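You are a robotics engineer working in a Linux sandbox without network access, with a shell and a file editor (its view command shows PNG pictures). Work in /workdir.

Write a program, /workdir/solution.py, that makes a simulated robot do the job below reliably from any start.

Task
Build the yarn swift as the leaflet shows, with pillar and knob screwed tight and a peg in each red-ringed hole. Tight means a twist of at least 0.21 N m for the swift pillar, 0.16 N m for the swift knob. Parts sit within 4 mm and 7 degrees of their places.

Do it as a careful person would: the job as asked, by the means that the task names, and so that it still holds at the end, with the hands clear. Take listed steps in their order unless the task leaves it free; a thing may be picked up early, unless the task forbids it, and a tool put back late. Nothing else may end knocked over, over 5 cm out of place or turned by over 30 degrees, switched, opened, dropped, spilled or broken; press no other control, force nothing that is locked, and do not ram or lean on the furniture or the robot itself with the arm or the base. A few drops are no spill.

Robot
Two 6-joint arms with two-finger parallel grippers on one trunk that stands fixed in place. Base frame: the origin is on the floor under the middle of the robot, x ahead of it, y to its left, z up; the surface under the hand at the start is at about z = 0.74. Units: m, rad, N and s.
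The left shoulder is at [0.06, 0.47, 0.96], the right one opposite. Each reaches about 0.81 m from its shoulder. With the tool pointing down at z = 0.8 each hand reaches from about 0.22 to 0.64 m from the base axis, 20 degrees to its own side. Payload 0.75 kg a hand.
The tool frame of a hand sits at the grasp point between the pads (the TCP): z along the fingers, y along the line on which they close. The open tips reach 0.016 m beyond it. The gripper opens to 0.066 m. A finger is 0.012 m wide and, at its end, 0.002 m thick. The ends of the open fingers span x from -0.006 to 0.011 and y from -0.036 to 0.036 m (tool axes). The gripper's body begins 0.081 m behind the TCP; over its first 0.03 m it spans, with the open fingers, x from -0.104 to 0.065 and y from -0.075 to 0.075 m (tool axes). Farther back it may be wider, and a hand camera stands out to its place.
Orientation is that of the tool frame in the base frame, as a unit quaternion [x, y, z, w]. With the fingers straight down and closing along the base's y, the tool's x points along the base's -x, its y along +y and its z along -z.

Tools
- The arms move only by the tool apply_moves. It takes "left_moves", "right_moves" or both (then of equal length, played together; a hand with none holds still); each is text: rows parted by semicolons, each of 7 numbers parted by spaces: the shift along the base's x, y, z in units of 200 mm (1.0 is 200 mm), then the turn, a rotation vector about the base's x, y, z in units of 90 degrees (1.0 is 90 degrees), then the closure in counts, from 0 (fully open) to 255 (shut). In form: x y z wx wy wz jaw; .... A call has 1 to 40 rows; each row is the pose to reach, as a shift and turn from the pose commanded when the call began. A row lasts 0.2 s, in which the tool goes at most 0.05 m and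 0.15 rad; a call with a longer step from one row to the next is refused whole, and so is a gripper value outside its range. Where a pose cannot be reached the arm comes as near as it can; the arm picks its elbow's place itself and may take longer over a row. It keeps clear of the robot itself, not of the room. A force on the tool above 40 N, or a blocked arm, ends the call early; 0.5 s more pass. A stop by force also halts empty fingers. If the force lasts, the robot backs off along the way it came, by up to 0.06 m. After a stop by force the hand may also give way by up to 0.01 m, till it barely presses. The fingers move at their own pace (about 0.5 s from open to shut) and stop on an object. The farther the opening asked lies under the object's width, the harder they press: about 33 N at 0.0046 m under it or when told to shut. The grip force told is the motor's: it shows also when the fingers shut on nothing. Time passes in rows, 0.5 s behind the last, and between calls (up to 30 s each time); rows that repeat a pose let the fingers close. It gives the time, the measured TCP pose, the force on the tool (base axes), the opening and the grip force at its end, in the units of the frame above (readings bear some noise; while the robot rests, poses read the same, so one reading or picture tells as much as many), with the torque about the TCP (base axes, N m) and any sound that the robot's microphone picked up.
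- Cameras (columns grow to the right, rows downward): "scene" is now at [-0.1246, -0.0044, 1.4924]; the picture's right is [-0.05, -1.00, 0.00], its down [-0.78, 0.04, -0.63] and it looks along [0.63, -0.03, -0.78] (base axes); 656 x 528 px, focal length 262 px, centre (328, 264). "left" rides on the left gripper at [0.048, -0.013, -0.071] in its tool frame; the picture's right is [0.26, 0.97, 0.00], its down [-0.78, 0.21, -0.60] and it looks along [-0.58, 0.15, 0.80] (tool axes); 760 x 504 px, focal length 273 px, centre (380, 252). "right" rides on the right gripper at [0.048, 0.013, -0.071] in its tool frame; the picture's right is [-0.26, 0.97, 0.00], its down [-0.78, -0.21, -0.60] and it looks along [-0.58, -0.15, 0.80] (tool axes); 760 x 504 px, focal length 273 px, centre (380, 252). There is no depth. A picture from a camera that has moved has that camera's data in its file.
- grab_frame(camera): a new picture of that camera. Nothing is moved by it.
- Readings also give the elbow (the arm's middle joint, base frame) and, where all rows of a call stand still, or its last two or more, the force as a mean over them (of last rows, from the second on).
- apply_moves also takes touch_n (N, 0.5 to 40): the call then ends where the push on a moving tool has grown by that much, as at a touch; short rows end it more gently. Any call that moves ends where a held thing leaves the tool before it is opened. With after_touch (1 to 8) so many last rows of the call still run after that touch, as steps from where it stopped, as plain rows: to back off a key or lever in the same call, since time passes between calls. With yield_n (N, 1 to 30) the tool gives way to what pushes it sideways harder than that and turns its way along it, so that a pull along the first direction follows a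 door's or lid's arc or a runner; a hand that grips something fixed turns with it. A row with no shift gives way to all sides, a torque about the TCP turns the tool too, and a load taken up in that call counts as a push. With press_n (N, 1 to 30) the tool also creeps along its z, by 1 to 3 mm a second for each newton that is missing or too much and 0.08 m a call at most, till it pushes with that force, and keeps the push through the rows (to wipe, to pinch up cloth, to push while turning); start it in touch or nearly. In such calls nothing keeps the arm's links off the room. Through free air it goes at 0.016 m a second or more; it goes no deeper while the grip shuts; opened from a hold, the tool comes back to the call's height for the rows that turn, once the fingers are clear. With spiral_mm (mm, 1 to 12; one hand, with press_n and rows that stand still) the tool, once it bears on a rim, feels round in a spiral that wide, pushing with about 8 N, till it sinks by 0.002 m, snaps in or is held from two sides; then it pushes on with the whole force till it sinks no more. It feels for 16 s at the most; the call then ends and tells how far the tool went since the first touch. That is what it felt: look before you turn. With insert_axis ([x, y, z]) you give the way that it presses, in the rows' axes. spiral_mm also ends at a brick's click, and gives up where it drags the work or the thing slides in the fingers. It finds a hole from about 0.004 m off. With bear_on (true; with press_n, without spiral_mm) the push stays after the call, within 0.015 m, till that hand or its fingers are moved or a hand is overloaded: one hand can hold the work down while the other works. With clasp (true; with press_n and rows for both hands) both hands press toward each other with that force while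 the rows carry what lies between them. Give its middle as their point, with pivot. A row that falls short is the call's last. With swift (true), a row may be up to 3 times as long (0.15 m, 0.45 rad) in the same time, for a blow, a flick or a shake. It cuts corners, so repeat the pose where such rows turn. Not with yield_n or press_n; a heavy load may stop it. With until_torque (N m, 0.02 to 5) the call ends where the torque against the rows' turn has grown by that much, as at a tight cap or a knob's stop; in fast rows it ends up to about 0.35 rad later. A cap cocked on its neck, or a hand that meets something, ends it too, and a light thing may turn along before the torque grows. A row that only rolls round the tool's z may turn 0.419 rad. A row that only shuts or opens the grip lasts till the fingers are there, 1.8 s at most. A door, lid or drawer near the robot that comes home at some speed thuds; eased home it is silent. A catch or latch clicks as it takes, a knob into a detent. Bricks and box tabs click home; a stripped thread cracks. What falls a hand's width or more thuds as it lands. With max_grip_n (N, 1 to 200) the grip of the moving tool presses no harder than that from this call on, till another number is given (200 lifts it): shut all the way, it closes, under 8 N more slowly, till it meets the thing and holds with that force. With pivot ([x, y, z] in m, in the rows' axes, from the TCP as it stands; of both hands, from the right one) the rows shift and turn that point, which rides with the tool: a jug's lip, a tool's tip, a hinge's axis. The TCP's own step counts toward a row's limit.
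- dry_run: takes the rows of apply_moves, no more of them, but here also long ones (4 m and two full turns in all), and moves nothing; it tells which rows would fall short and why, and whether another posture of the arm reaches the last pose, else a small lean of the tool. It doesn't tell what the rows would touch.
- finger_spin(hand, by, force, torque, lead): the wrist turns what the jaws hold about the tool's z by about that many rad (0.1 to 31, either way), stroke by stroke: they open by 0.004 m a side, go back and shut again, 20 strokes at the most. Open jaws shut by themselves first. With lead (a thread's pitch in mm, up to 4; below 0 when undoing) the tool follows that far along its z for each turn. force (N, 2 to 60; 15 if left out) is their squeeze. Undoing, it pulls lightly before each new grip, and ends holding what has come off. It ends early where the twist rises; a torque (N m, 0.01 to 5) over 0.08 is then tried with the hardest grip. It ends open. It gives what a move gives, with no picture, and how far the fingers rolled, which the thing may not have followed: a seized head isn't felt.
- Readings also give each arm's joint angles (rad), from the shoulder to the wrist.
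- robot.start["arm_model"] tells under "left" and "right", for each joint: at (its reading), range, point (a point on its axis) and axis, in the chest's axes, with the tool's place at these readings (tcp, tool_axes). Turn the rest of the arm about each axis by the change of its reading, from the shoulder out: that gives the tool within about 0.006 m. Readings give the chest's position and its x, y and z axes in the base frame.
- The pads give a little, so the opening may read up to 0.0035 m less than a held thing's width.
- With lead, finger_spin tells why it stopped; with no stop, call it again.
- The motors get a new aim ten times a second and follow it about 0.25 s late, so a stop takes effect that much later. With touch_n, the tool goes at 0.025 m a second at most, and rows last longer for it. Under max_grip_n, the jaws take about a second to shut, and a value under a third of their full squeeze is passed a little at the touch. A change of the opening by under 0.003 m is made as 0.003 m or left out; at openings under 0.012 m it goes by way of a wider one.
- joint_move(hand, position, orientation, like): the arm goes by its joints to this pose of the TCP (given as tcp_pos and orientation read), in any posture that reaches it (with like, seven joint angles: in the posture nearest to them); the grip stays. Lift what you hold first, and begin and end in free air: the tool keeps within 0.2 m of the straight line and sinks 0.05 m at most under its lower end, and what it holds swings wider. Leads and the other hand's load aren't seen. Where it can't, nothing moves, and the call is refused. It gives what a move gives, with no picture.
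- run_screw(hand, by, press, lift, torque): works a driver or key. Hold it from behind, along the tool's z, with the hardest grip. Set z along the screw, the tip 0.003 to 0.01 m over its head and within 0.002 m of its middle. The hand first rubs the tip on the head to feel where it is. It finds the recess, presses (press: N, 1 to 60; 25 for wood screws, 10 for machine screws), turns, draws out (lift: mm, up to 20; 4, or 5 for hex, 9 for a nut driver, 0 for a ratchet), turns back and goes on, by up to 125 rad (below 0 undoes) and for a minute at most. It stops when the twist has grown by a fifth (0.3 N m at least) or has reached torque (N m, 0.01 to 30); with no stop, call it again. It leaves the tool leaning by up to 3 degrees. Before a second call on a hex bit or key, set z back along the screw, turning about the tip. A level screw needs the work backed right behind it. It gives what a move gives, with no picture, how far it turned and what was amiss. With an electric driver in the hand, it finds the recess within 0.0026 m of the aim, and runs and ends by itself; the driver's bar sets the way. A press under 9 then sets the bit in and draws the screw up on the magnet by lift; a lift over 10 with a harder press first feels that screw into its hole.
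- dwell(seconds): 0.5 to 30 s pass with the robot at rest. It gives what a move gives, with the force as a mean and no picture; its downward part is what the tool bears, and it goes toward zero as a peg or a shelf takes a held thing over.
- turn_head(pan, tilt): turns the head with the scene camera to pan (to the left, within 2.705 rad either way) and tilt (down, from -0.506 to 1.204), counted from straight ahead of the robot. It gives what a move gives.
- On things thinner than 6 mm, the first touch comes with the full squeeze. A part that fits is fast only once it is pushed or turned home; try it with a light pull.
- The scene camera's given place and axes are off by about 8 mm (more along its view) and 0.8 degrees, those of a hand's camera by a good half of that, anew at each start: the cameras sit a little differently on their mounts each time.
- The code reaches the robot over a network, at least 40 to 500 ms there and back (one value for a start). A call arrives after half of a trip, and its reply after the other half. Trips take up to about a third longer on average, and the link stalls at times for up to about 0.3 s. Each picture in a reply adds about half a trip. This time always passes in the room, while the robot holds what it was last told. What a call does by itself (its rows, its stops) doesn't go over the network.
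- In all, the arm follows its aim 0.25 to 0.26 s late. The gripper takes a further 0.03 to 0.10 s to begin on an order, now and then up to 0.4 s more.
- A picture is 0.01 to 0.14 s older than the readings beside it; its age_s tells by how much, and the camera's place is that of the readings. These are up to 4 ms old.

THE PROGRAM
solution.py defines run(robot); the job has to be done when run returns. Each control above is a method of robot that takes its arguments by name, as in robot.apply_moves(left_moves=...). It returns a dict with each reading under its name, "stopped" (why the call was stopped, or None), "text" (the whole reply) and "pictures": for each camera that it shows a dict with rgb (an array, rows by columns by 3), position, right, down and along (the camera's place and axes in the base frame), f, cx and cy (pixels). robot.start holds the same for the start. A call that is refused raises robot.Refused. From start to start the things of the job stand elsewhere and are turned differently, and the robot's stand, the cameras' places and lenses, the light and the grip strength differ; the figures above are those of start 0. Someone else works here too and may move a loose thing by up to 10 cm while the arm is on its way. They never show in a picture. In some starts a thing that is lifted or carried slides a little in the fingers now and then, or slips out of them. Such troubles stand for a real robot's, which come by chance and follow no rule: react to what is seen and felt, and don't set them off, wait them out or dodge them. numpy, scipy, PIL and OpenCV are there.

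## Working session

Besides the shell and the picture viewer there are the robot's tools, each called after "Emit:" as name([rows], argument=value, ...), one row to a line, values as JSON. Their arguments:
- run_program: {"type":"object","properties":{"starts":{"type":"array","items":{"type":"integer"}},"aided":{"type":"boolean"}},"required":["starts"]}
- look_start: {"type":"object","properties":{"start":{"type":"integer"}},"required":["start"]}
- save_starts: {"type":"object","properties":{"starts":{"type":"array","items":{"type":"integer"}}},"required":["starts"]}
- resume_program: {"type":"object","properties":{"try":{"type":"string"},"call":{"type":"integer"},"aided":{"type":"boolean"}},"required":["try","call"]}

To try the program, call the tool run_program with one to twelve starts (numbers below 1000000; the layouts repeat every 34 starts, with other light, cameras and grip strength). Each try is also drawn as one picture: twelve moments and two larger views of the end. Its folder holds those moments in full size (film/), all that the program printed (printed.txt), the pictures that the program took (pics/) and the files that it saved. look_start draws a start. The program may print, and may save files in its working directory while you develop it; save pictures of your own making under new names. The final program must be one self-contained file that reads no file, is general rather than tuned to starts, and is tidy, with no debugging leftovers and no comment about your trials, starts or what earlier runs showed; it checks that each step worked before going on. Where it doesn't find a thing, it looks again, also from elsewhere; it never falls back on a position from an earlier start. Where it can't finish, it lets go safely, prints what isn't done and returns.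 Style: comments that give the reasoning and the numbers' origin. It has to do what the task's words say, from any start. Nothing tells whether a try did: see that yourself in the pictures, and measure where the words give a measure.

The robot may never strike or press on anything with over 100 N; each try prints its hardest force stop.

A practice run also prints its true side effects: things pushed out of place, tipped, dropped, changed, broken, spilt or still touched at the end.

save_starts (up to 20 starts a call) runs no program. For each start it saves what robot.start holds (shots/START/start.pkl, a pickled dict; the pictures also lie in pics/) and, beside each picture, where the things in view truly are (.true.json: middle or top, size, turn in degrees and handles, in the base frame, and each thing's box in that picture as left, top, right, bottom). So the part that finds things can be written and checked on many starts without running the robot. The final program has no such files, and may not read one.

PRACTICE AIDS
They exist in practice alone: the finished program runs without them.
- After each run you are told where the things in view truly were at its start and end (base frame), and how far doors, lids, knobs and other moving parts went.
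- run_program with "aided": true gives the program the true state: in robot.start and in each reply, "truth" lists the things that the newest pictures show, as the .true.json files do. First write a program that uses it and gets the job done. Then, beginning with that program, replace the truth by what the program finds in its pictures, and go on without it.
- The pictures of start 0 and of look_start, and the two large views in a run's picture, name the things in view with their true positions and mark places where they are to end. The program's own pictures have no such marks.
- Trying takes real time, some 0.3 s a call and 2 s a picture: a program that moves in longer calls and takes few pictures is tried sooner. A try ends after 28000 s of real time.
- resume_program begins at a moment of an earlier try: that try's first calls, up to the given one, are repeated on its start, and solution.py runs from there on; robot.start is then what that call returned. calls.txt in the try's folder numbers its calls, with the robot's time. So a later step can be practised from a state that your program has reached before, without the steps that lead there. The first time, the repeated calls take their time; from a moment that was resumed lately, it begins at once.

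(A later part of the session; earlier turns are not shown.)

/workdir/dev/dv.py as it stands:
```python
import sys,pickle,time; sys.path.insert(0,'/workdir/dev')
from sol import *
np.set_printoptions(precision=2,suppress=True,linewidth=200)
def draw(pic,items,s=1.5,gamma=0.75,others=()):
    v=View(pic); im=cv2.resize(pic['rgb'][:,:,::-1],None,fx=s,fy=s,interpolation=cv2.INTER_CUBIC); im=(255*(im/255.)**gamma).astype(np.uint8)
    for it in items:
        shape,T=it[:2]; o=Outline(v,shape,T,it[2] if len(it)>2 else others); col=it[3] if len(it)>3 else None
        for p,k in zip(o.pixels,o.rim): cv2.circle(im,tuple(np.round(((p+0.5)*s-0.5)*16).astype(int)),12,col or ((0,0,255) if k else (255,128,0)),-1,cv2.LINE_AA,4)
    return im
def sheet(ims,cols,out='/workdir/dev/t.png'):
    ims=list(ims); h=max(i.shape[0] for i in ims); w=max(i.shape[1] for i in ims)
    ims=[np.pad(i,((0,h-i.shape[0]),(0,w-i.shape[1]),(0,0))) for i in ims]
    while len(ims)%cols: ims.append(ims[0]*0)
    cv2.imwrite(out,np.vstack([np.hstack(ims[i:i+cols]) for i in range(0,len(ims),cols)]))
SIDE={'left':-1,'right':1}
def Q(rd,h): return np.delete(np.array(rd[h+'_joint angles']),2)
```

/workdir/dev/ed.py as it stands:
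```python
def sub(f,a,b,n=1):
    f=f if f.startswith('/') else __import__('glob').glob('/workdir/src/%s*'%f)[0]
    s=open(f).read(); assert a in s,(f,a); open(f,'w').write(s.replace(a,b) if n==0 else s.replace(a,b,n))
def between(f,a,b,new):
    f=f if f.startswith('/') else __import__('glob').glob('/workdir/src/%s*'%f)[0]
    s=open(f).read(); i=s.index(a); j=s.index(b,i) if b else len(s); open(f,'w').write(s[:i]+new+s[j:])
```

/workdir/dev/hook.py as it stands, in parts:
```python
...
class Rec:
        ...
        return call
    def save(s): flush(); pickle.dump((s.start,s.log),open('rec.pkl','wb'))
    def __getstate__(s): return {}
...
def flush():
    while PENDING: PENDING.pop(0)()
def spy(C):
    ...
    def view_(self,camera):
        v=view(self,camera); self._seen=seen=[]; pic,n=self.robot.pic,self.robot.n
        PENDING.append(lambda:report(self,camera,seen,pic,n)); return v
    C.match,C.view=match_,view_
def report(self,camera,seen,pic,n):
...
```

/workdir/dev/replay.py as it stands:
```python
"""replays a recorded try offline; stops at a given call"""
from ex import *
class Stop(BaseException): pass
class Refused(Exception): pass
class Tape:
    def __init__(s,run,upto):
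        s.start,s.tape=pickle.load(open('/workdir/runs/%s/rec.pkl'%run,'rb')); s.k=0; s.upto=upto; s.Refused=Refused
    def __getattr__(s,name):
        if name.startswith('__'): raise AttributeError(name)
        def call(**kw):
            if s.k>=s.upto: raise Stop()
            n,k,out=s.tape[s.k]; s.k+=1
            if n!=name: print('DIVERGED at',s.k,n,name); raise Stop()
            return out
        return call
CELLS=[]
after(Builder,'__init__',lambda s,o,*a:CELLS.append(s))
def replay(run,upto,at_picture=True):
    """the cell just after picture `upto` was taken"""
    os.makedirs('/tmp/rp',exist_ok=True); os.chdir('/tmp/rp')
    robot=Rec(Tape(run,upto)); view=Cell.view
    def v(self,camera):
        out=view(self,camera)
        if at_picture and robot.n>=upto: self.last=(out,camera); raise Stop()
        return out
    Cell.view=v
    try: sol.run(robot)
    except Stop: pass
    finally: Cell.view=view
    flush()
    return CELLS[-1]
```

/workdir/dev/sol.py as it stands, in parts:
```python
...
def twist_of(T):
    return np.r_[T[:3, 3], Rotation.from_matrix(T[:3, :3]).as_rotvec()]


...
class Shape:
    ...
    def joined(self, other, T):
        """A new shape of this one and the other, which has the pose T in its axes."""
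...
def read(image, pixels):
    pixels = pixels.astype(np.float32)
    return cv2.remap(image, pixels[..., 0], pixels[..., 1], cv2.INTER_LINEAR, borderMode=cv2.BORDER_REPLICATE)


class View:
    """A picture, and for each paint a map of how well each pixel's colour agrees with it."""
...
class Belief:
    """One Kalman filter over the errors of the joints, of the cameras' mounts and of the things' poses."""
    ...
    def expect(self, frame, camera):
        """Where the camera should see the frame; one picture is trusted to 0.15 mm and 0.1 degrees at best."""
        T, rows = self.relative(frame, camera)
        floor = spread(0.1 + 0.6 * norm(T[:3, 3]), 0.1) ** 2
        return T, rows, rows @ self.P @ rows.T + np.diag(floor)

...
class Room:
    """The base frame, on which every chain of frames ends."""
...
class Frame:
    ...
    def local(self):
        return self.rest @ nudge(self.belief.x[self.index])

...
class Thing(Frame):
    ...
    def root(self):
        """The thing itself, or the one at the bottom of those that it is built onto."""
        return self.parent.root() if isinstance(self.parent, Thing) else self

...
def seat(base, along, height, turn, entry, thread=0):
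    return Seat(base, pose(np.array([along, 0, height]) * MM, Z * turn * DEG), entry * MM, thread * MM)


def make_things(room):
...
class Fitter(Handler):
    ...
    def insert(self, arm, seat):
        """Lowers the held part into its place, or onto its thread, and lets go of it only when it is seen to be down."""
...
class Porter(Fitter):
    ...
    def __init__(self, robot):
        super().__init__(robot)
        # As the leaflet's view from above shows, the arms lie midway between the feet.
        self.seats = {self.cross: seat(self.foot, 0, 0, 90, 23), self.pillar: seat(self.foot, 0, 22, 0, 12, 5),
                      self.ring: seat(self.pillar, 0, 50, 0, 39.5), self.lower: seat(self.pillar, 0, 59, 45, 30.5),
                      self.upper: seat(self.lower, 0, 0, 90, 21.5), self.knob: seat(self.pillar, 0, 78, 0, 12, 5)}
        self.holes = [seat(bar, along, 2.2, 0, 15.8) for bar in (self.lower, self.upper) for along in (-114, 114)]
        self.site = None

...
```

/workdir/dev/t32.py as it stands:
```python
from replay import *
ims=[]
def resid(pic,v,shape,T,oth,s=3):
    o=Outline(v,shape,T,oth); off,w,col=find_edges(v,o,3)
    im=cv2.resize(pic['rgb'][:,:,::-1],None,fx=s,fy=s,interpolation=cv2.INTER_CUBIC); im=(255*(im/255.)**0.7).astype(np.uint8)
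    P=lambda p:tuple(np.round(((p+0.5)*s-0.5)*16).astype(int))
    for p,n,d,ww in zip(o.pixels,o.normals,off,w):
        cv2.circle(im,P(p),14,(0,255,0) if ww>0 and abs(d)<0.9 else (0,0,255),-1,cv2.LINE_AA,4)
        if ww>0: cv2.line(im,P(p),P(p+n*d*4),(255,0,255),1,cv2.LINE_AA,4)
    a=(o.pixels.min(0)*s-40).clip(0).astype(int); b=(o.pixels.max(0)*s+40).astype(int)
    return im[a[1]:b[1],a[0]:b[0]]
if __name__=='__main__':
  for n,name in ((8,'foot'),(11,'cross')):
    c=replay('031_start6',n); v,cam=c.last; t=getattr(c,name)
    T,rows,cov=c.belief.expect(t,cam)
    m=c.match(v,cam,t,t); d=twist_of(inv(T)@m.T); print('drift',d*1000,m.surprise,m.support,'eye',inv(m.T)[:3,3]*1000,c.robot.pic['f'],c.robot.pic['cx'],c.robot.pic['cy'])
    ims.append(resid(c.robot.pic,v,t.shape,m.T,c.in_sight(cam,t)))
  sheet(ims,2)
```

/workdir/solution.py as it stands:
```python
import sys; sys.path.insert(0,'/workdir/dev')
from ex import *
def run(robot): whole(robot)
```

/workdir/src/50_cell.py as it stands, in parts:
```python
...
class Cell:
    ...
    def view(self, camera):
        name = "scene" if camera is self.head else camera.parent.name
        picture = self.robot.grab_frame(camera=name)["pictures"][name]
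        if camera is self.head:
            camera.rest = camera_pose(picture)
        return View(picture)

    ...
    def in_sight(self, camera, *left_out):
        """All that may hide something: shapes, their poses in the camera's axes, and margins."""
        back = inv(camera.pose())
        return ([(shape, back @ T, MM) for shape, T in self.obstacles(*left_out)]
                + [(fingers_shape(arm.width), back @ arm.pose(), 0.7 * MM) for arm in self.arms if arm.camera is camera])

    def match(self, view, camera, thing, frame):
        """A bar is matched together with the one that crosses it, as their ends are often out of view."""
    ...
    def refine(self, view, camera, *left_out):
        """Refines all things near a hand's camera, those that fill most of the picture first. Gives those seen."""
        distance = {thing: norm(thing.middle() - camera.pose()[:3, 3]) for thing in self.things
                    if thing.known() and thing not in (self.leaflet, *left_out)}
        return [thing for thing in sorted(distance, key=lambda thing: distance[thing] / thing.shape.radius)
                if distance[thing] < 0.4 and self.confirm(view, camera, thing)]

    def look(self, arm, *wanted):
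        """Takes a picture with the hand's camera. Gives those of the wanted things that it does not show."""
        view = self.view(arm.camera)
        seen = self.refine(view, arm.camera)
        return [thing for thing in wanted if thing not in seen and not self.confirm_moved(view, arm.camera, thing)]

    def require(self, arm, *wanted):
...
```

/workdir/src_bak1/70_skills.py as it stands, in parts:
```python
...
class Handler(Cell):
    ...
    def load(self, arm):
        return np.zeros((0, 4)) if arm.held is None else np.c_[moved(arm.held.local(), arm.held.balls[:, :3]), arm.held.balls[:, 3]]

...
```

View /workdir/dev/t.png

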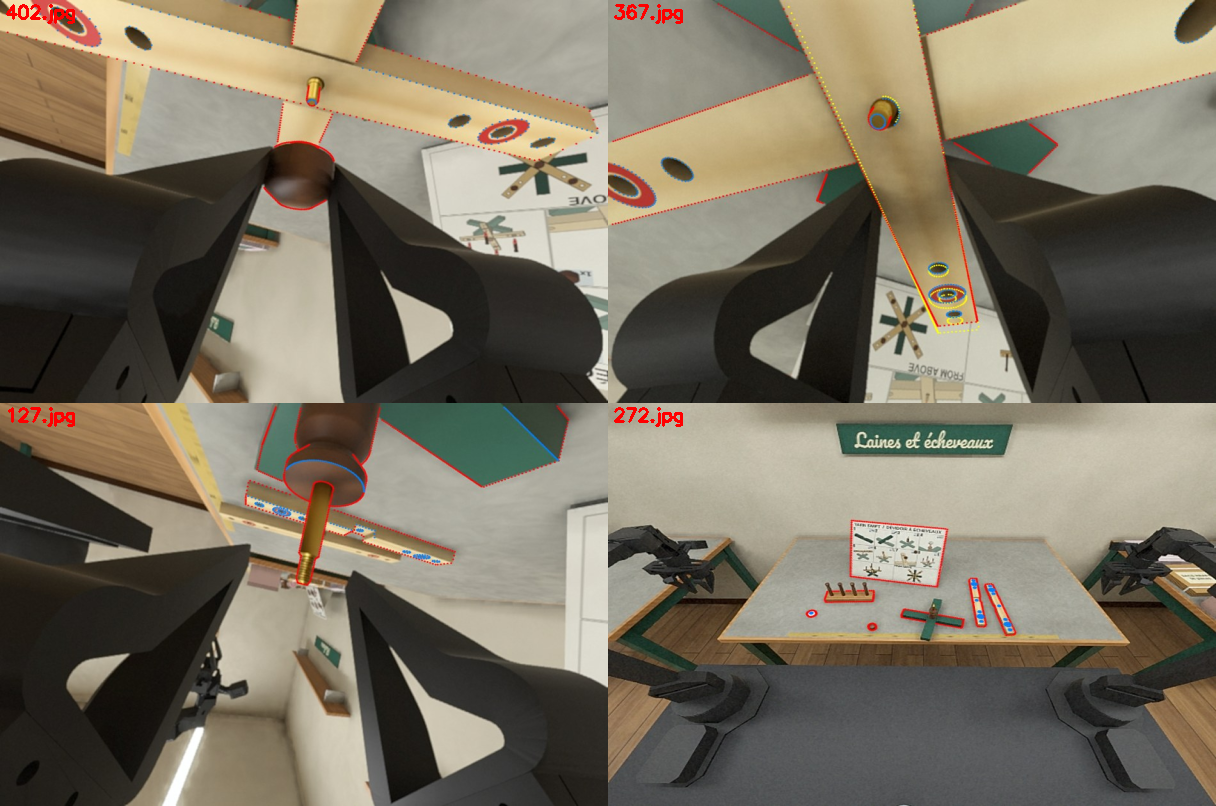

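```bash
cd /workdir; for d in runs/030_* runs/02[0-9]_*; do echo $d $(stat -c %y $d/solution.py | cut -c12-19) $(stat -c %y $d/printed.txt | cut -c12-19) $(tail -1 $d/calls.txt | cut -c1-30); done; python3 - <<'EOF'
import os,re
R='runs/032_start6'
calls={}
for l in open(R+'/calls.txt'):
    print(l.strip()) if len(calls)<3 else None
    m=re.match(r'\s*(\d+)\D+([\d.]+)',l)
    if m: calls[int(m[1])]=float(m[2])
t0=None
for f in sorted(os.listdir(R+'/ov'))[:70:3]:
    t=os.stat(R+'/ov/'+f).st_mtime; t0=t0 or t; print(f,round(t-t0),calls.get(int(f[:3])))
EOF
df -h /workdir | tail -1; du -sh runs
```

```text
runs/030_start0 23:25:03 23:25:10 4 4.9 s grab_frame
runs/030_start1 23:25:24 23:25:31 4 5.3 s grab_frame
runs/030_start10 23:25:04 23:25:11 4 6.1 s grab_frame
runs/030_start11 23:25:40 23:25:49 4 6.2 s grab_frame
runs/030_start2 23:25:03 23:25:13 4 6.1 s grab_frame
runs/030_start3 23:25:43 23:25:50 4 4.6 s grab_frame
runs/030_start4 23:25:43 23:25:49 4 5.0 s grab_frame
runs/030_start5 23:25:23 23:25:31 4 5.6 s grab_frame
runs/030_start6 23:25:03 23:25:10 4 5.1 s grab_frame
runs/030_start7 23:25:23 23:25:30 4 5.2 s grab_frame
runs/030_start8 23:25:21 23:25:28 4 4.8 s grab_frame
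runs/030_start9 23:25:42 23:25:48 4 5.4 s grab_frame
runs/020_start5 21:22:49 21:28:33 233 329.3 s grab_frame
runs/021_start5 21:32:58 21:37:36 177 299.0 s apply_moves
runs/022_start5 21:50:04 21:56:47 261 414.7 s apply_moves
runs/023_start5 22:04:09 22:14:54 329 457.8 s grab_frame
runs/024_start5 22:16:59 22:28:15 412 580.9 s grab_frame
runs/025_start5 22:38:46 22:41:49 414 589.7 s grab_frame
runs/026_start5 22:44:24 22:55:47 603 820.1 s grab_frame
runs/027_start5 22:58:01 23:11:42 619 846.6 s joint_move
runs/028_start5 23:13:42 23:14:29 618 845.2 s joint_move
runs/029_start5 23:16:07 23:22:53 721 999.6 s grab_frame
1 1.2 s turn_head
2 2.9 s joint_move
3 4.5 s joint_move
005.jpg 0 6.3
014.jpg 19 21.5
024.jpg 36 33.2
033.jpg 71 54.8
042.jpg 97 69.0
053.jpg 122 86.5
066.jpg 152 106.5
075.jpg 172 120.2
091.jpg 210 142.2
100.jpg 230 154.9
109.jpg 252 168.6
123.jpg 293 187.4
155.jpg 372 236.2
222.jpg 546 328.4
275.jpg 683 393.7
284.jpg 704 407.0
305.jpg 775 441.0
314.jpg 793 452.4
325.jpg 817 467.7
342.jpg 860 492.7
351.jpg 876 505.1
367.jpg 924 526.6
383.jpg 965 548.8
392.jpg 987 561.5
/dev/vda        252G  2.9G   79G   4% /
1.2G	runs
```

```bash
cd /workdir; export OMP_NUM_THREADS=1; cat > /tmp/e.py <<'EOF'
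import sys; sys.path.insert(0,'/workdir/dev')
from ed import *
sub('50','''        seen = self.refine(view, arm.camera)
        return [''','''        seen = self.refine(view, arm.camera)
        seen += [thing.root() for thing in seen if not thing.round]  # any bar of the swift tells where its foot is
        return [''')
sub('80','seat(self.pillar, 0, 78, 0, 12, 5)','seat(self.pillar, 0, 78, 0, 12, 6)')
EOF
python3 /tmp/e.py; python3 dev/build.py; cat dev/build.py; python3 - <<'EOF'
import re
s=open('/workdir/dev/hook.py').read()
s=s.replace("def save(s): flush(); pickle.dump((s.start,s.log),open('rec.pkl','wb'))","def save(s): flush(); pickle.dump((s.start,s.log),open('rec.pkl','wb'))")
s="import os; os.environ['OMP_NUM_THREADS']='1'\n"+s if 'OMP' not in s else s
open('/workdir/dev/hook.py','w').write(s)
EOF
```

```text
import glob,sys
src=''.join(open(f).read() for f in sorted(glob.glob('/workdir/src/*.py')))
open('/workdir/dev/sol.py','w').write(src)
```

Emit:
run_program(starts=[6,0,2,4])

```text
start 6: the program ran to its end; ended at 563 s after 377 calls; force stops 0; side effects: none; picture: runs/033_start6/film.png
truly, at the start (base frame, m): studded swift foot middle [0.482, -0.136, 0.757], turned 7.0 degrees; cross foot middle [0.618, -0.458, 0.751], turned 9.0 degrees; bearing ring middle [0.481, 0.394, 0.744], turned -143.0 degrees; swift arm middle [0.575, -0.283, 0.749], turned -3.0 degrees; swift arm middle [0.53, -0.366, 0.749], turned 3.0 degrees; yarn peg middle [0.592, 0.335, 0.793], turned -88.0 degrees; yarn peg middle [0.594, 0.285, 0.793], turned -88.0 degrees; yarn peg middle [0.595, 0.235, 0.793], turned -88.0 degrees; yarn peg middle [0.597, 0.185, 0.793], turned -88.0 degrees; swift pillar middle [0.485, 0.129, 0.756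], turned 23.0 degrees; swift knob middle [0.474, 0.033, 0.752], turned -158.0 degrees
truly, at the end (base frame, m): studded swift foot middle [0.448, -0.081, 0.757], turned -40.0 degrees; cross foot middle [0.448, -0.081, 0.751], turned 51.0 degrees; bearing ring middle [0.481, 0.394, 0.744], turned -143.0 degrees; swift arm middle [0.575, -0.283, 0.749], turned -3.0 degrees; swift arm middle [0.484, -0.346, 0.749], turned 4.0 degrees; yarn peg middle [0.592, 0.335, 0.793], turned -88.0 degrees; yarn peg middle [0.594, 0.285, 0.793], turned -88.0 degrees; yarn peg middle [0.595, 0.235, 0.793], turned -88.0 degrees; yarn peg middle [0.597, 0.185, 0.793], turned -88.0 degrees; swift pillar middle [0.448, -0.081, 0.807], turned -86.0 degrees; swift knob middle [0.578, 0.089, 0.752], turned -129.0 degrees
Trouble: a move of the left arm was refused: it found no way there; nothing moved.
Trouble: the right camera does not show the studded foot where it should be.
Trouble: the right camera does not show the studded foot where it should be.
Trouble: the right camera does not show the studded foot where it should be.
Trouble: the right camera does not show the studded foot where it should be.
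Trouble: the right camera does not show the studded foot where it should be.
Trouble: the right camera does not show the studded foot where it should be.
Trouble: the right camera does not show the studded foot where it should be.
Not done: the pillar screwed tight, the ring put on, the lower arm put on, the upper arm put on, the knob screwed tight, the arms set to their angle, the pegs put in, the arms' angle checked.

start 0: the program ran to its end; ended at 1021 s after 791 calls; force stops 0; side effects: none; picture: runs/033_start0/film.png
truly, at the start (base frame, m): studded swift foot middle [0.486, -0.092, 0.757], turned -106.0 degrees; cross foot middle [0.535, -0.444, 0.751], turned 25.0 degrees; bearing ring middle [0.531, 0.363, 0.744], turned -52.0 degrees; swift arm middle [0.635, -0.111, 0.749], turned -101.0 degrees; swift arm middle [0.54, -0.322, 0.749], turned 2.0 degrees; yarn peg middle [0.717, 0.29, 0.793], turned -127.0 degrees; yarn peg middle [0.687, 0.25, 0.793], turned -127.0 degrees; yarn peg middle [0.657, 0.209, 0.793], turned -127.0 degrees; yarn peg middle [0.627, 0.169, 0.793], turned -127.0 degrees; swift pillar middle [0.475, 0.109, 0.756], turned 151.0 degrees; swift knob middle [0.41, 0.235, 0.752], turned 153.0 degrees; peg block middle [0.672, 0.23, 0.75], turned -127.0 degrees
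truly, at the end (base frame, m): studded swift foot middle [0.439, -0.111, 0.757], turned 73.0 degrees; cross foot middle [0.439, -0.11, 0.751], turned 163.0 degrees; swift arm middle [0.439, -0.111, 0.83], turned -61.0 degrees; swift arm middle [0.439, -0.111, 0.83], turned 30.0 degrees; yarn peg middle [0.538, -0.054, 0.872], turned -137.0 degrees; yarn peg middle [0.495, -0.21, 0.872], turned 117.0 degrees; yarn peg middle [0.34, -0.168, 0.872], turned -141.0 degrees; yarn peg middle [0.383, -0.011, 0.872], turned -153.0 degrees; swift pillar middle [0.439, -0.111, 0.807], turned 120.0 degrees; swift knob middle [0.439, -0.111, 0.852], turned -14.0 degrees
Trouble: the right camera does not show the cross foot where it should be.
Trouble: the left camera does not show the peg 4 where it should be.
The yarn swift is built.

start 2: the program ran to its end; ended at 1736 s after 1168 calls; force stops 0; side effects: swift ring is still touched; picture: runs/033_start2/film.png
truly, at the start (base frame, m): studded swift foot middle [0.425, -0.216, 0.757], turned -14.0 degrees; cross foot middle [0.451, -0.554, 0.751], turned -5.0 degrees; bearing ring middle [0.522, -0.068, 0.744], turned -150.0 degrees; swift arm middle [0.422, -0.411, 0.749], turned 1.0 degrees; swift arm middle [0.453, -0.486, 0.749], turned 3.0 degrees; yarn peg middle [0.414, 0.1, 0.793], turned -125.0 degrees; yarn peg middle [0.386, 0.059, 0.793], turned -125.0 degrees; yarn peg middle [0.357, 0.018, 0.793], turned -125.0 degrees; yarn peg middle [0.329, -0.024, 0.793], turned -125.0 degrees; swift pillar middle [0.631, 0.207, 0.756], turned 158.0 degrees; swift knob middle [0.353, 0.188, 0.752], turned 122.0 degrees; peg block middle [0.372, 0.038, 0.75], turned -125.0 degrees
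truly, at the end (base frame, m): studded swift foot middle [0.385, -0.26, 0.757], turned -94.0 degrees; cross foot middle [0.385, -0.26, 0.751], turned -2.0 degrees; bearing ring middle [0.389, -0.258, 0.95], turned 64.0 degrees; swift arm middle [0.422, -0.411, 0.749], turned 1.0 degrees; swift arm middle [0.453, -0.486, 0.749], turned 3.0 degrees; yarn peg middle [0.414, 0.1, 0.793], turned -125.0 degrees; yarn peg middle [0.386, 0.059, 0.793], turned -125.0 degrees; yarn peg middle [0.357, 0.018, 0.793], turned -125.0 degrees; yarn peg middle [0.329, -0.024, 0.793], turned -125.0 degrees; swift pillar middle [0.385, -0.26, 0.807], turned 120.0 degrees; swift knob middle [0.353, 0.188, 0.752], turned 122.0 degrees; peg block middle [0.372, 0.038, 0.75], turned -125.0 degrees; leaflet middle [0.797, -0.139, 0.873], turned -79.0 degrees
Trouble: the right camera does not show the studded foot where it should be.
Trouble: the right camera does not show the studded foot where it should be.
Trouble: the right camera does not show the studded foot where it should be.
Trouble: the right camera does not show the studded foot where it should be.
Trouble: the bearing ring does not go down into its place.
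Trouble: there is no place to put down the bearing ring.
Trouble: there is no place to put down the bearing ring.
Trouble: there is no place to put down the bearing ring.
Trouble: there is no place to put down the bearing ring.
Trouble: there is no place to put down the bearing ring.
Trouble: there is no place to put down the bearing ring.
Trouble: there is no place to put down the bearing ring.
Trouble: there is no place to put down the bearing ring.
Trouble: there is no place to put down the bearing ring.
Not done: the ring put on, the lower arm put on, the upper arm put on, the knob screwed tight, the arms set to their angle, the pegs put in, the arms' angle checked.

start 4: the program ran to its end; ended at 998 s after 796 calls; force stops 0; side effects: none; picture: runs/033_start4/film.png
truly, at the start (base frame, m): studded swift foot middle [0.422, 0.009, 0.757], turned -106.0 degrees; cross foot middle [0.378, -0.375, 0.751], turned 22.0 degrees; bearing ring middle [0.571, 0.546, 0.744], turned -44.0 degrees; swift arm middle [0.416, -0.188, 0.749], turned -15.0 degrees; swift arm middle [0.45, -0.28, 0.749], turned 0.0 degrees; yarn peg middle [0.428, 0.38, 0.793], turned -90.0 degrees; yarn peg middle [0.428, 0.33, 0.793], turned -90.0 degrees; yarn peg middle [0.428, 0.28, 0.793], turned -90.0 degrees; yarn peg middle [0.429, 0.23, 0.793], turned -90.0 degrees; swift pillar middle [0.566, 0.148, 0.756], turned 73.0 degrees; swift knob middle [0.34, 0.313, 0.752], turned -124.0 degrees; peg block middle [0.428, 0.305, 0.75], turned -90.0 degrees
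truly, at the end (base frame, m): studded swift foot middle [0.342, -0.028, 0.757], turned -140.0 degrees; cross foot middle [0.343, -0.028, 0.751], turned 130.0 degrees; swift arm middle [0.342, -0.028, 0.83], turned 84.0 degrees; swift arm middle [0.342, -0.028, 0.83], turned -6.0 degrees; yarn peg middle [0.33, -0.141, 0.872], turned -47.0 degrees; yarn peg middle [0.355, 0.086, 0.872], turned 114.0 degrees; yarn peg middle [0.229, -0.015, 0.872], turned 114.0 degrees; yarn peg middle [0.455, -0.04, 0.872], turned 125.0 degrees; swift pillar middle [0.342, -0.028, 0.807], turned 54.0 degrees; swift knob middle [0.342, -0.028, 0.852], turned -170.0 degrees; peg block middle [0.428, 0.305, 0.75], turned -89.0 degrees
The yarn swift is built.
```

```bash
cd /workdir; cat > dev/lg.sh <<'EOF'
#!/bin/bash
# brief log: lg.sh run [from-line-pattern]
grep -v "^   look" /workdir/runs/$1/log.txt | sed 's/np.float64//g' | cut -c1-${2:-150}
EOF
chmod +x dev/lg.sh; dev/lg.sh 033_start0 | tail -n +8
```

```text
>> find #27 t=33 bearing ring
   site [ 0.47 -0.1 ] 136 foot studded foot at [487.8 -93.9 739.9] yaw -105.7 tilt 0.0
>> clasp #30 t=36 right studded foot grip(lean 0 at [34.  0. 22.])
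   shut 35.2 miss [ 0.1  0.4  1.4  0.8 -2.3  2.6]
>> put_down #40 t=60 right T[475. -96. 740.] z[0. 0. 1.]
>> clasp #48 t=70 right cross foot grip(lean 0 at [-30.   0.  22.])
Trouble: the right camera does not show the cross foot where it should be.
>> free_hands #51 t=74 
>> find #56 t=81 cross foot
   site [ 0.46 -0.09] 82 foot studded foot at [476.1 -95.4 740. ] yaw 136.2 tilt 0.1
>> clasp #59 t=84 right studded foot grip(lean 0 at [34.  0. 22.])
   shut 35.2 miss [-0.4  0.4 -1.1 -0.5 -0.3  1.9]
>> put_down #69 t=108 right T[462. -87. 740.] z[0. 0. 1.]
>> clasp #77 t=120 right cross foot grip(lean 0 at [34.  0. 22.])
   shut 35.2 miss [-0.2 -0.3  1.  -0.4 -1.6  1.2]
>> insert #86 t=133 right seat(studded foot [463. -85. 740.])
   lined up #97 [ 0.  -0.6  0.4 -3.4  1.6  0.5]
   sunk #101 10.0 F [-2.9, -2.1, 8.0]
   sunk #104 0.3 F [-4.4, -4.5, 3.9]
   inserted [('cross', (0.1))]
== checkpoint 109 t=164
Done: the feet crossed.
>> clasp #111 t=167 left pillar grip(lean 90 at [-8.  0. 27.])
   shut 28.5 miss [ 0.4 -0.7  1.6  0.  -5.6  1. ]
>> put_down #120 t=182 left T[436. 591. 755.] z[0.8 0.5 0. ]
>> clasp #127 t=191 left pillar grip(lean 55 at [-5.  0. 31.])
   shut 28.5 miss [-1.5 -0.2 -0.5  1.1  7.3  2.9]
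>> insert #137 t=203 left seat(studded foot [464. -85. 762.])
   lined up #149 [0.2 0.1 0.3 1.2 0.8 1.4]
   sunk #151 3.9 F [-4.2, 6.2, 2.9]
   inserted [('cross', (-21.9)), ('pillar', (4.2))]
   regrip #172 right h 4.17 w 30.3 idle 8 yaw 82.2
   stroke False 12 13 8 10
   regrip #188 right h 3.42 w 30.3 idle 2 yaw 81.6
   stroke False 7 10 12 11
   regrip #203 right h 2.40 w 30.3 idle 6 yaw 80.0
   stroke False 13 9 17 9
   regrip #218 right h 1.60 w 30.3 idle 5 yaw 79.3
   stroke False 13 13 12 12 15 14 10 11 7 8 10
   regrip #240 right h 0.67 w 30.7 idle 6 yaw 78.5
   stroke True 7 8 11 11 11 11 10 9 15 10 28
   tighten True 26 30 33 30 33 38 41 43
== checkpoint 289 t=392
Done: the pillar screwed tight.
>> clasp #292 t=395 left bearing ring grip(lean 35 at [-6.  0. 19.])
   shut 30.3 miss [-0.1 -0.1  0.4  0.1  2.   6.2]
>> insert #302 t=408 left seat(pillar [452. -95. 812.])
   lined up #310 [-0.2  0.   0.1  1.1 -4.3 -5.4]
   sunk #314 27.8 F [-2.1, 2.6, 6.5]
   sunk #319 0.3 F [0.7, -1.2, 2.3]
   inserted [('ring', (0.3))]
== checkpoint 324 t=441
Done: the ring put on.
>> clasp #327 t=445 right lower arm grip(lean 40 at [-40.   0.  20.])
   shut 29.6 miss [-0.4 -0.4  0.8  2.5 -0.  -2.6]
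>> insert #336 t=456 right seat(pillar [451. -96. 821.])
   lined up #345 [ 0.1 -0.3 -0.1 -1.   0.8 -0.7]
   sunk #351 0.0 F [-6.0, -4.3, 0.5]
   inserted [('lower', (0.3)), ('ring', (-8.7))]
== checkpoint 356 t=480
Done: the lower arm put on.
>> clasp #358 t=483 right upper arm grip(lean 0 at [34.  0. 22.])
   shut 29.2 miss [ 1.   1.1 -0.1  1.7 -3.5 -4.6]
>> insert #367 t=494 right seat(lower arm [451. -97. 822.])
   lined up #377 [-0.  -0.2  0.3 -0.5 -1.5  0.4]
   sunk #381 -0.9 F [-4.5, -4.4, 0.0]
   inserted [('upper', (-0.1))]
== checkpoint 386 t=516
Done: the upper arm put on.
>> clasp #388 t=519 left knob grip(lean 35 at [-6.  0. 22.])
   shut 26.3 miss [-0.7  0.8  0.5  3.9  3.8 -1.2]
>> insert #397 t=531 left seat(pillar [451. -96. 840.])
   lined up #407 [-0.1 -0.3 -0.2 -1.4 -0.9 -0.4]
   sunk #409 6.4 F [-2.5, 4.8, 1.5]
   inserted [('lower', (-19.0)), ('knob', (5.6)), ('ring', (-27.7))]
   regrip #429 right h 5.48 w 26.3 idle 6 yaw 77.5
   stroke False 13 10 11 9
   regrip #447 right h 4.56 w 25.2 idle 5 yaw 77.4
   stroke False 9 8 11 10
   regrip #462 right h 3.64 w 26.3 idle 8 yaw 76.2
   stroke False 12 11 13 12
   regrip #477 right h 2.69 w 26.3 idle 7 yaw 75.8
   stroke False 11 13 8 9
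   regrip #492 right h 1.78 w 26.3 idle 5 yaw 75.2
   stroke False 9 5 10 13 10 11 11 11 10
   regrip #515 right h 0.89 w 26.3 idle 3 yaw 75.1
   stroke False 12 7 12 9 12 16 12 9 8 10 8 10 10 9 12 9 15 13 9 15 13 10 13
   regrip #550 right h 0.11 w 25.2 idle 8 yaw 72.8
   stroke True 12 9 13 10 11 5 11 11 9 11 4 12 6 9 10 10 12 16 31
   tighten True 28 28 34 33 32 29 39 46
== checkpoint 607 t=784
Done: the knob screwed tight.
>> turn_arms #609 t=788 
>> find #609 t=788 lower arm
>> clasp #612 t=791 right lower arm grip(lean 0 at [113.   0.  22.])
   shut 29.6 miss [ 0.  -0.4 -0.5 -0.5  1.1  2.2]
   arms at 45.3
== checkpoint 623 t=807
Done: the arms set to their angle.
>> clasp #625 t=809 left peg 2 grip(lean -40 at [ 7.  0. 52.])
   shut 14.4 miss [-0.2  0.6  0.4  1.   4.9  1.7]
>> insert #635 t=824 left seat(lower arm [387. -12. 824.])
   lined up #644 [ 0.2 -0.2  1.2 -1.9 -1.1 -1.5]
   sunk #647 0.5 F [-0.5, 0.1, 2.6]
   inserted [('p2', (-0.8))]
>> clasp #652 t=845 right peg 2 grip(lean 25 at [-1.  0. 57.])
   shut 14.4 miss [-0.2 -0.  -0.3 -1.4  1.8 -0. ]
>> insert #665 t=862 right seat(lower arm [ 494. -214.  823.])
   lined up #676 [-1.5 -0.8 -0.5 -2.7  6.6 -1.6]
   sunk #679 0.8 F [0.7, -0.6, 0.8]
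   inserted [('p2', (-0.3))]
>> clasp #684 t=884 left peg 1 grip(lean 40 at [-3.  0. 56.])
   shut 14.4 miss [ 0.2 -0.1  0.2 -2.3  2.8 -0.3]
>> insert #695 t=898 left seat(upper arm [539. -59. 823.])
   lined up #703 [-0.2  0.  -1.   1.7 -2.2 -4.2]
   sunk #706 0.2 F [1.4, -0.1, 2.0]
   inserted [('p1', (0.5))]
>> clasp #711 t=918 left peg 3 grip(lean 40 at [-3.  0. 56.])
   shut 14.4 miss [-0.4 -0.1 -0.2  1.   4.4  1.2]
>> insert #722 t=931 left seat(upper arm [ 339. -167.  823.])
   lined up #733 [-0.3 -0.5  0.8 -3.1  1.9  1.2]
   sunk #736 -1.1 F [0.0, -2.0, 1.9]
   inserted [('p3', (0.8))]
>> clasp #741 t=955 left peg 4 grip(lean 25 at [-1.  0. 57.])
Trouble: the left camera does not show the peg 4 where it should be.
>> free_hands #745 t=959 
>> find #750 t=966 peg 4
>> clasp #753 t=970 left peg 4 grip(lean 25 at [-1.  0. 57.])
   shut 14.4 miss [ 1.1 -0.1  3.3 -4.2 -4.8 -2.2]
>> insert #762 t=980 left seat(lower arm [384. -14. 824.])
   lined up #771 [-0.2  0.2 -0.5  1.7 -3.9 -2.3]
   sunk #774 9.6 F [-4.1, 6.4, 5.9]
   sunk #776 -2.0 F [-1.7, 3.4, 2.3]
   inserted [('p4', (0.4))]
== checkpoint 781 t=1008
Done: the pegs put in.
>> turn_arms #785 t=1012 
>> find #785 t=1012 lower arm
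   arms at 46.9
== checkpoint 788 t=1017
Done: the arms' angle checked.
>> free_hands #788 t=1017 
The yarn swift is built.
```

View /workdir/runs/033_start0/film.png

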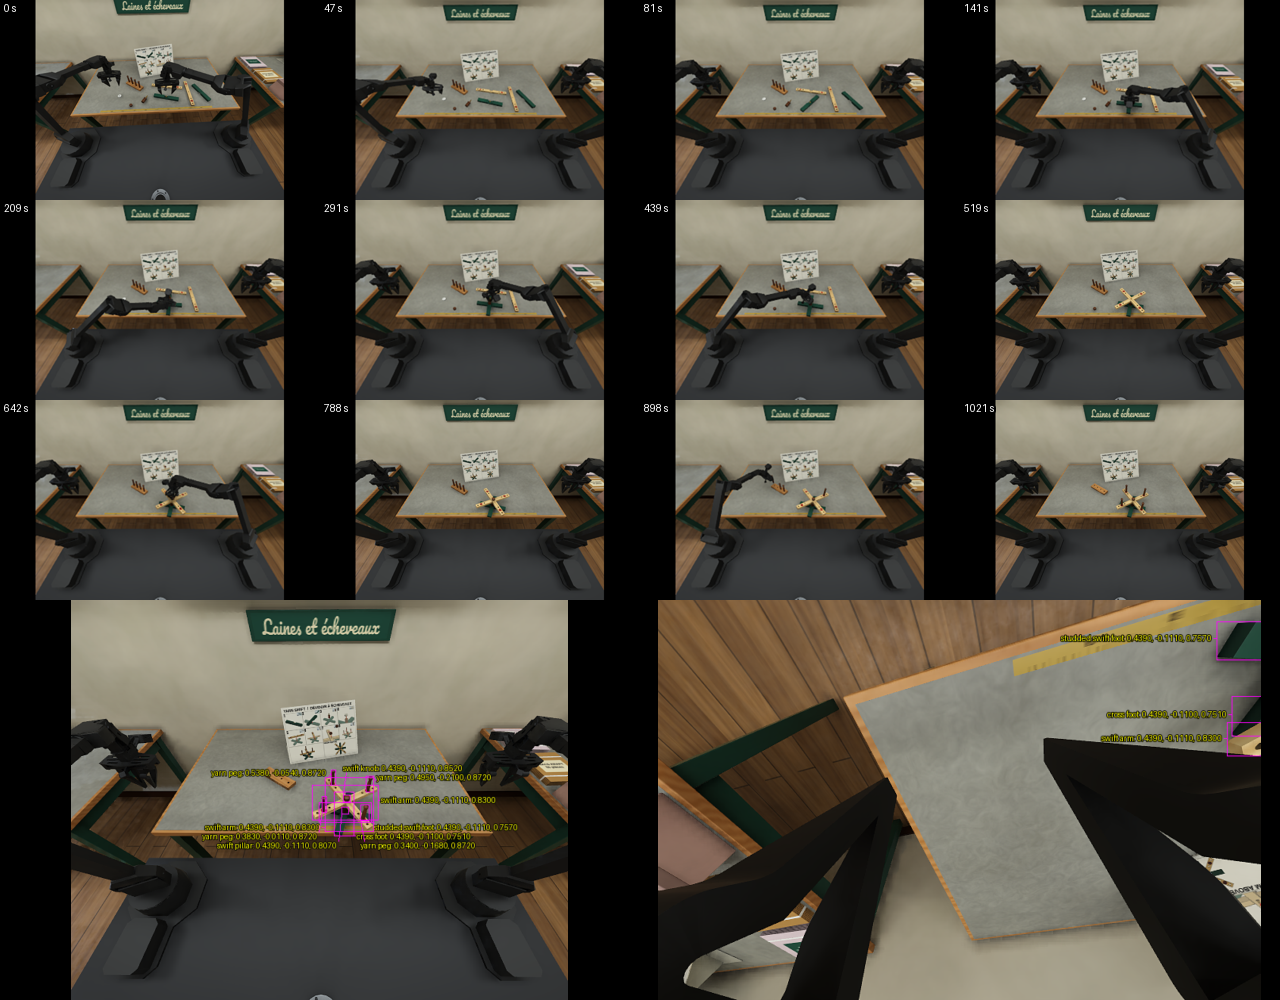

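```bash
cd /workdir; cut -c1-230 runs/033_start6/log.txt | sed -n '/Done: the feet/,$p' | head -60; grep -n "REFUSED" runs/033_start*/log.txt | cut -c1-400
```

```text
Done: the feet crossed.
   look 91 H leaflet 99/97/80 z0.6 d1.4 | foot 94/89/98 z1.0 d1.2 | lower 81/75/86 z0.4 d0.3 | **upper 0/41/29 z0.7 d0.9 | block 95/87/97 z0.8 d1.5 | pillar 92/84/59 z0.1 d0.3 | knob 100/93/95 z0.2 d0.3 | ring 88/81/98 z0.3 d0.6
>> find #91 t=140 upper arm
   look 94 r **upper 0/13/39 z0.5 d0.6 | ?upper 95/90/82 z4.7 d58.7 | lower 94/92/72 z2.1 d2.4
>> clasp #94 t=143 left pillar grip(lean 55 at [-5.  0. 31.])
   look 100 l block 97/93/96 z1.0 d1.7 | pillar 87/79/99 z0.7 d0.5 | knob 96/92/97 z1.3 d0.6
   look 102 l block 98/95/87 z0.6 d0.2 | pillar 84/75/98 z1.2 d0.4 | knob 93/89/96 z1.4 d0.5
   shut 28.4 miss [-0.3  0.3 -0.8  1.4  1.2 -4.6]
   look 107 l pillar 96/94/85 z1.0 d1.1 | block 96/91/97 z1.0 d0.5 | knob 96/93/97 z1.1 d0.6
>> insert #107 t=162 left seat(studded foot [452. -73. 762.])
   !! REFUSED after 108 joint_move it found no way there; nothing moved {'hand': 'left', 'position': array([ 0.45, -0.08,  0.84]), 'like': array([ 1.14,  0.94,  0.  ,  1.09, -1.16,  0.73,  1.66]), 'orientation': array([ 0.11,  0.8
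Trouble: a move of the left arm was refused: it found no way there; nothing moved.
>> free_hands #108 t=164 
>> put_away #110 t=168 left
>> put_down #110 t=168 left T[395. 248. 755.] z[ 0.4 -0.9  0. ]
   look 112 l pillar 94/94/82 z0.5 d0.0 | block 97/96/99 z1.1 d1.4 | ring 85/75/66 z1.5 d0.8
   look 117 l block 98/94/99 z1.3 d1.0 | pillar 95/88/94 z2.0 d6.0 | p1 100/94/89 z0.2 d0.2 | ring 91/84/67 z0.8 d0.4
   look 120 H leaflet 99/97/81 z0.6 d1.4 | foot 95/91/98 z0.6 d0.5 | lower 82/76/86 z0.3 d0.3 | upper 85/85/88 z0.5 d0.4 | block 95/87/97 z0.7 d1.1 | pillar 86/79/65 z0.6 d0.9 | knob 100/93/98 z0.1 d0.1 | ring 76/72/98 z0.3 d0.4
>> clasp #120 t=183 left pillar grip(lean 55 at [-5.  0. 31.])
   look 123 l block 100/97/99 z1.2 d1.3 | pillar 94/86/96 z0.8 d0.6 | p1 100/86/79 z0.2 d0.1 | ring 83/79/67 z0.7 d0.3
   look 125 l block 100/85/99 z1.1 d0.6 | pillar 89/88/92 z1.4 d0.5 | ring 87/82/66 z0.8 d0.3
   shut 28.6 miss [-0.1 -0.1  0.1 -1.8 -2.2 -1.2]
   look 129 l pillar 95/94/86 z0.8 d0.6 | block 100/97/99 z0.9 d0.5 | p1 100/88/76 z0.3 d0.1 | ring 84/79/68 z0.5 d0.2
>> insert #129 t=196 left seat(studded foot [452. -73. 762.])
   look 132 l foot 94/89/85 z2.0 d3.0 | cross 96/88/82 z0.6 d0.2 | pillar 88/86/79 z0.5 d0.0 | lower 94/89/88 z3.0 d2.3 | upper 85/79/86 z1.9 d1.0
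   look 134 l foot 90/86/86 z1.2 d0.5 | cross 90/82/79 z0.5 d0.1 | pillar 90/87/73 z0.4 d0.0 | lower 88/81/89 z1.0 d0.4 | upper 77/69/90 z0.8 d0.4
   lined up #140 [ 0.6  0.6 -0.8  3.3 -2.8  0.3]
   sunk #142 12.9 F [-2.8, 2.3, 4.5]
   sunk #144 4.8 F [-6.0, 4.7, 2.9]
   look 145 l foot 84/73/83 z0.8 d0.8 | cross 94/71/72 z0.4 d0.1 | pillar 77/58/64 z0.9 d0.1 | lower 81/72/85 z1.3 d1.1 | upper 84/68/90 z0.5 d0.3
   look 149 l foot 98/97/77 z0.9 d0.7 | cross 100/90/70 z0.3 d0.1 | lower 93/90/87 z1.4 d0.5 | pillar 80/80/88 z1.6 d0.8 | upper 92/91/84 z1.3 d0.6
   inserted [('cross', np.float64(-21.9)), ('pillar', np.float64(4.3))]
   look 161 r foot 74/70/98 z3.7 d4.0 | **cross 64/0/99 z0.3 d0.1 | lower 98/95/64 z3.2 d3.0 | **upper 0/61/16 z0.2 d0.1 | pillar 68/67/80 z4.9 d2.4
   regrip #163 right h 4.74 w 30.2 idle 7 yaw 147.5
   stroke False 7 5 9 8
   look 176 r **foot 57/44/93 z2.6 d5.1 | **cross 85/37/98 z6.4 d9.9 | lower 87/74/56 z0.3 d0.4 | pillar 77/78/70 z1.5 d2.1 | **foot 56/40/87 z1.1 d1.6
Trouble: the right camera does not show the studded foot where it should be.
>> free_hands #176 t=268 
   look 182 H leaflet 99/97/80 z0.5 d0.8 | foot 97/93/98 z1.0 d0.3 | lower 82/77/86 z0.3 d0.2 | upper 88/85/88 z0.4 d0.3 | block 95/87/97 z0.6 d0.8 | knob 100/93/97 z0.1 d0.2 | ring 81/76/98 z0.2 d0.3
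>> find #182 t=278 studded foot
   look 185 r foot 90/80/91 z2.0 d1.3 | lower 99/97/96 z1.9 d1.7 | cross 95/88/88 z2.3 d0.2 | pillar 74/72/87 z0.5 d0.3 | knob 88/79/87 z0.3 d0.2
   look 195 r **foot 61/56/95 z1.9 d1.7 | **cross 66/63/99 z6.0 d7.2 | lower 97/96/62 z0.4 d0.5 | **upper 0/49/7 z0.1 d0.1 | pillar 71/65/73 z0.4 d0.4 | foot 64/56/94 z0.4 d1.4
   regrip #198 right h 3.58 w 30.4 idle 7 9 yaw 145.9
   stroke False 11 10 9 8
   look 211 r **foot 59/52/93 z2.2 d4.2 | **cross 80/75/98 z6.3 d9.2 | **lower 0/78/48 z0.3 d0.4 | pillar 76/75/71 z1.1 d1.8 | **foot 56/44/91 z1.0 d2.1
Trouble: the right camera does not show the studded foot where it should be.
>> free_hands #211 t=321 
   look 217 H leaflet 98/97/80 z0.7 d9.6 | foot 97/94/98 z0.8 d2.5 | lower 86/82/86 z0.2 d1.1 | upper 87/86/87 z0.3 d3.5 | block 96/92/97 z0.2 d1.0 | knob 100/93/96 z0.1 d2.3 | ring 80/77/98 z0.2 d2.9
>> find #217 t=331 studded foot
   look 220 r foot 85/85/88 z1.2 d10.9 | lower 97/93/93 z3.8 d5.0 | cross 96/87/93 z1.8 d0.1 | pillar 74/70/86 z0.7 d0.4
>> find #220 t=336 lower arm
   look 223 r lower 90/78/73 z1.3 d2.5 | upper 96/96/90 z1.1 d0.6 | foot 84/76/90 z2.2 d1.6 | cross 95/91/85 z0.9 d0.4 | pillar 96/92/52 z0.2 d0.1
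>> find #223 t=339 upper arm
   look 226 r upper 95/92/74 z1.2 d1.4 | lower 95/90/81 z0.9 d0.4
>> find #226 t=342 peg block
   look 230 l block 95/94/96 z1.1 d8.8 | p1 96/93/97 z1.8 d0.5 | p2 92/88/99 z1.3 d0.4 | p3 97/96/95 z1.1 d0.3 | p4 98/97/92 z1.2 d0.5 | knob 94/80/92 z1.3 d7.5
>> find #230 t=348 knob
   look 233 l knob 97/94/99 z1.5 d2.5 | foot 88/83/93 z3.1 d7.7 | cross 89/71/97 z1.2 d0.4 | block 100/98/99 z2.8 d1.8 | p4 91/88/98 z1.2 d0.4 | p3 97/96/95 z1.6 d0.5 | p2 100/98/91 z2.5 d0.9 | pillar 86/81/60 z0.4 d0.2
>> find #233 t=351 bearing ring
   look 236 l ring 89/88/74 z1.0 d2.4 | block 89/62/98 z1.8 d3.0 | p1 100/92/98 z1.8 d0.8
runs/033_start6/log.txt:60:   !! REFUSED after 108 joint_move it found no way there; nothing moved {'hand': 'left', 'position': array([ 0.45, -0.08,  0.84]), 'like': array([ 1.14,  0.94,  0.  ,  1.09, -1.16,  0.73,  1.66]), 'orientation': array([ 0.11,  0.88, -0.08,  0.46])}
```

```bash
cd /workdir; export OMP_NUM_THREADS=1; cat > dev/t34.py <<'EOF'
from t32 import *
run=sys.argv[1]; ims=[]
for a in sys.argv[2:]:
    n,name=a.split(':'); n=int(n)
    c=replay(run,n); v,cam=c.last; t=getattr(c,name) if not name[-1].isdigit() else c.pegs[int(name[-1])-1]
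    T,rows,cov=c.belief.expect(t,cam)
    m=c.match(v,cam,t,t); d=twist_of(inv(T)@m.T); print('RES sd',np.sqrt(np.diag(cov))*1000,'drift',d*1000,m.surprise,m.support,m.weakest)
    shape,mem=t.shape,[t]
    for mate in (c.cross,c.upper):
        if mate.parent is t: shape,mem=shape.joined(mate.shape,mate.local()),mem+[mate]; print('RES mate',twist_of(inv(c.seats[mate].place)@mate.local())*1000,np.sqrt(np.diag(c.belief.P[mate.index,mate.index]))*1000)
    ims.append(resid(c.robot.pic,v,shape,m.T,c.in_sight(cam,*mem),2))
sheet(ims,1)
EOF
python3 dev/t34.py 033_start6 176:foot | grep "RES\|DIV"
```

```text
DIVERGED at 109 dwell joint_moveTraceback (most recent call last):
  File "/workdir/dev/t34.py", line 5, in <module>
    c=replay(run,n); v,cam=c.last; t=getattr(c,name) if not name[-1].isdigit() else c.pegs[int(name[-1])-1]
                           ^^^^^^
AttributeError: 'Builder' object has no attribute 'last'. Did you mean: 'clasp'?
```

View /workdir/dev/t.png

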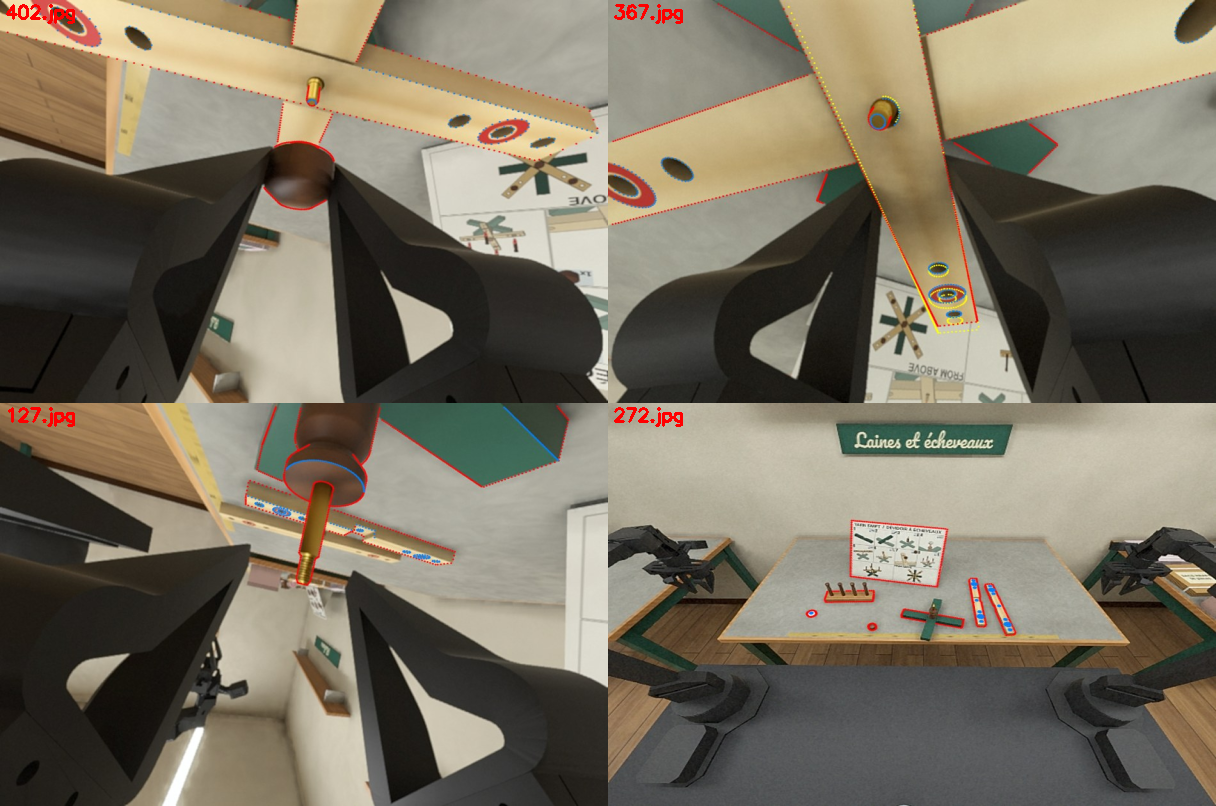

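```bash
cd /workdir; export OMP_NUM_THREADS=1; python3 - <<'EOF'
import sys; sys.path.insert(0,'/workdir/dev')
from ed import *
sub('/workdir/dev/replay.py',"            n,k,out=s.tape[s.k]; s.k+=1\n","            n,k,out=s.tape[s.k]\n            if n!=name and name=='joint_move': raise Refused('refused')\n            s.k+=1\n")
sub('/workdir/dev/replay.py','''    os.makedirs('/tmp/rp',exist_ok=True); os.chdir('/tmp/rp')
''','''    os.makedirs('/tmp/rp',exist_ok=True); os.chdir('/tmp/rp')
    f='/workdir/runs/%s/st/%03d.pkl'%(run,upto)
    if at_picture and os.path.exists(f):
        c,pic,camera=pickle.load(open(f,'rb')); c._seen=[]; c.robot.__dict__.update(pic=pic,n=upto); c.last=(View(pic),camera)
        for t,n in zip(c.things,make_things(Room(Belief()))): t.shape,t.balls,t.grips,t.rests,t.approaches=n.shape,n.balls,n.grips,n.rests,n.approaches
        return c
''')
sub('/workdir/dev/hook.py',"v=view(self,camera); self._seen=seen=[]; pic,n=self.robot.pic,self.robot.n\n","v=view(self,camera); self._seen=seen=[]; pic,n=self.robot.pic,self.robot.n\n        os.makedirs('st',exist_ok=True); pickle.dump((self,pic,camera),open('st/%03d.pkl'%n,'wb'))\n")
EOF
python3 dev/t34.py 033_start6 176:foot | grep "RES\|DIV"; ls /tmp/rp/st | wc -l
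```

```text
RES sd [ 2.    2.    1.14  4.9   4.14 52.55] drift [  0.67   4.81  -1.39   8.9    0.74 -20.32] 2.579259534095155 0.5765949198586157 0.44500378001323937
RES mate [ 0.16  0.05  0.13  1.17 -4.5  -1.24] [0.24 0.18 0.16 7.12 1.68 1.67]
43
```

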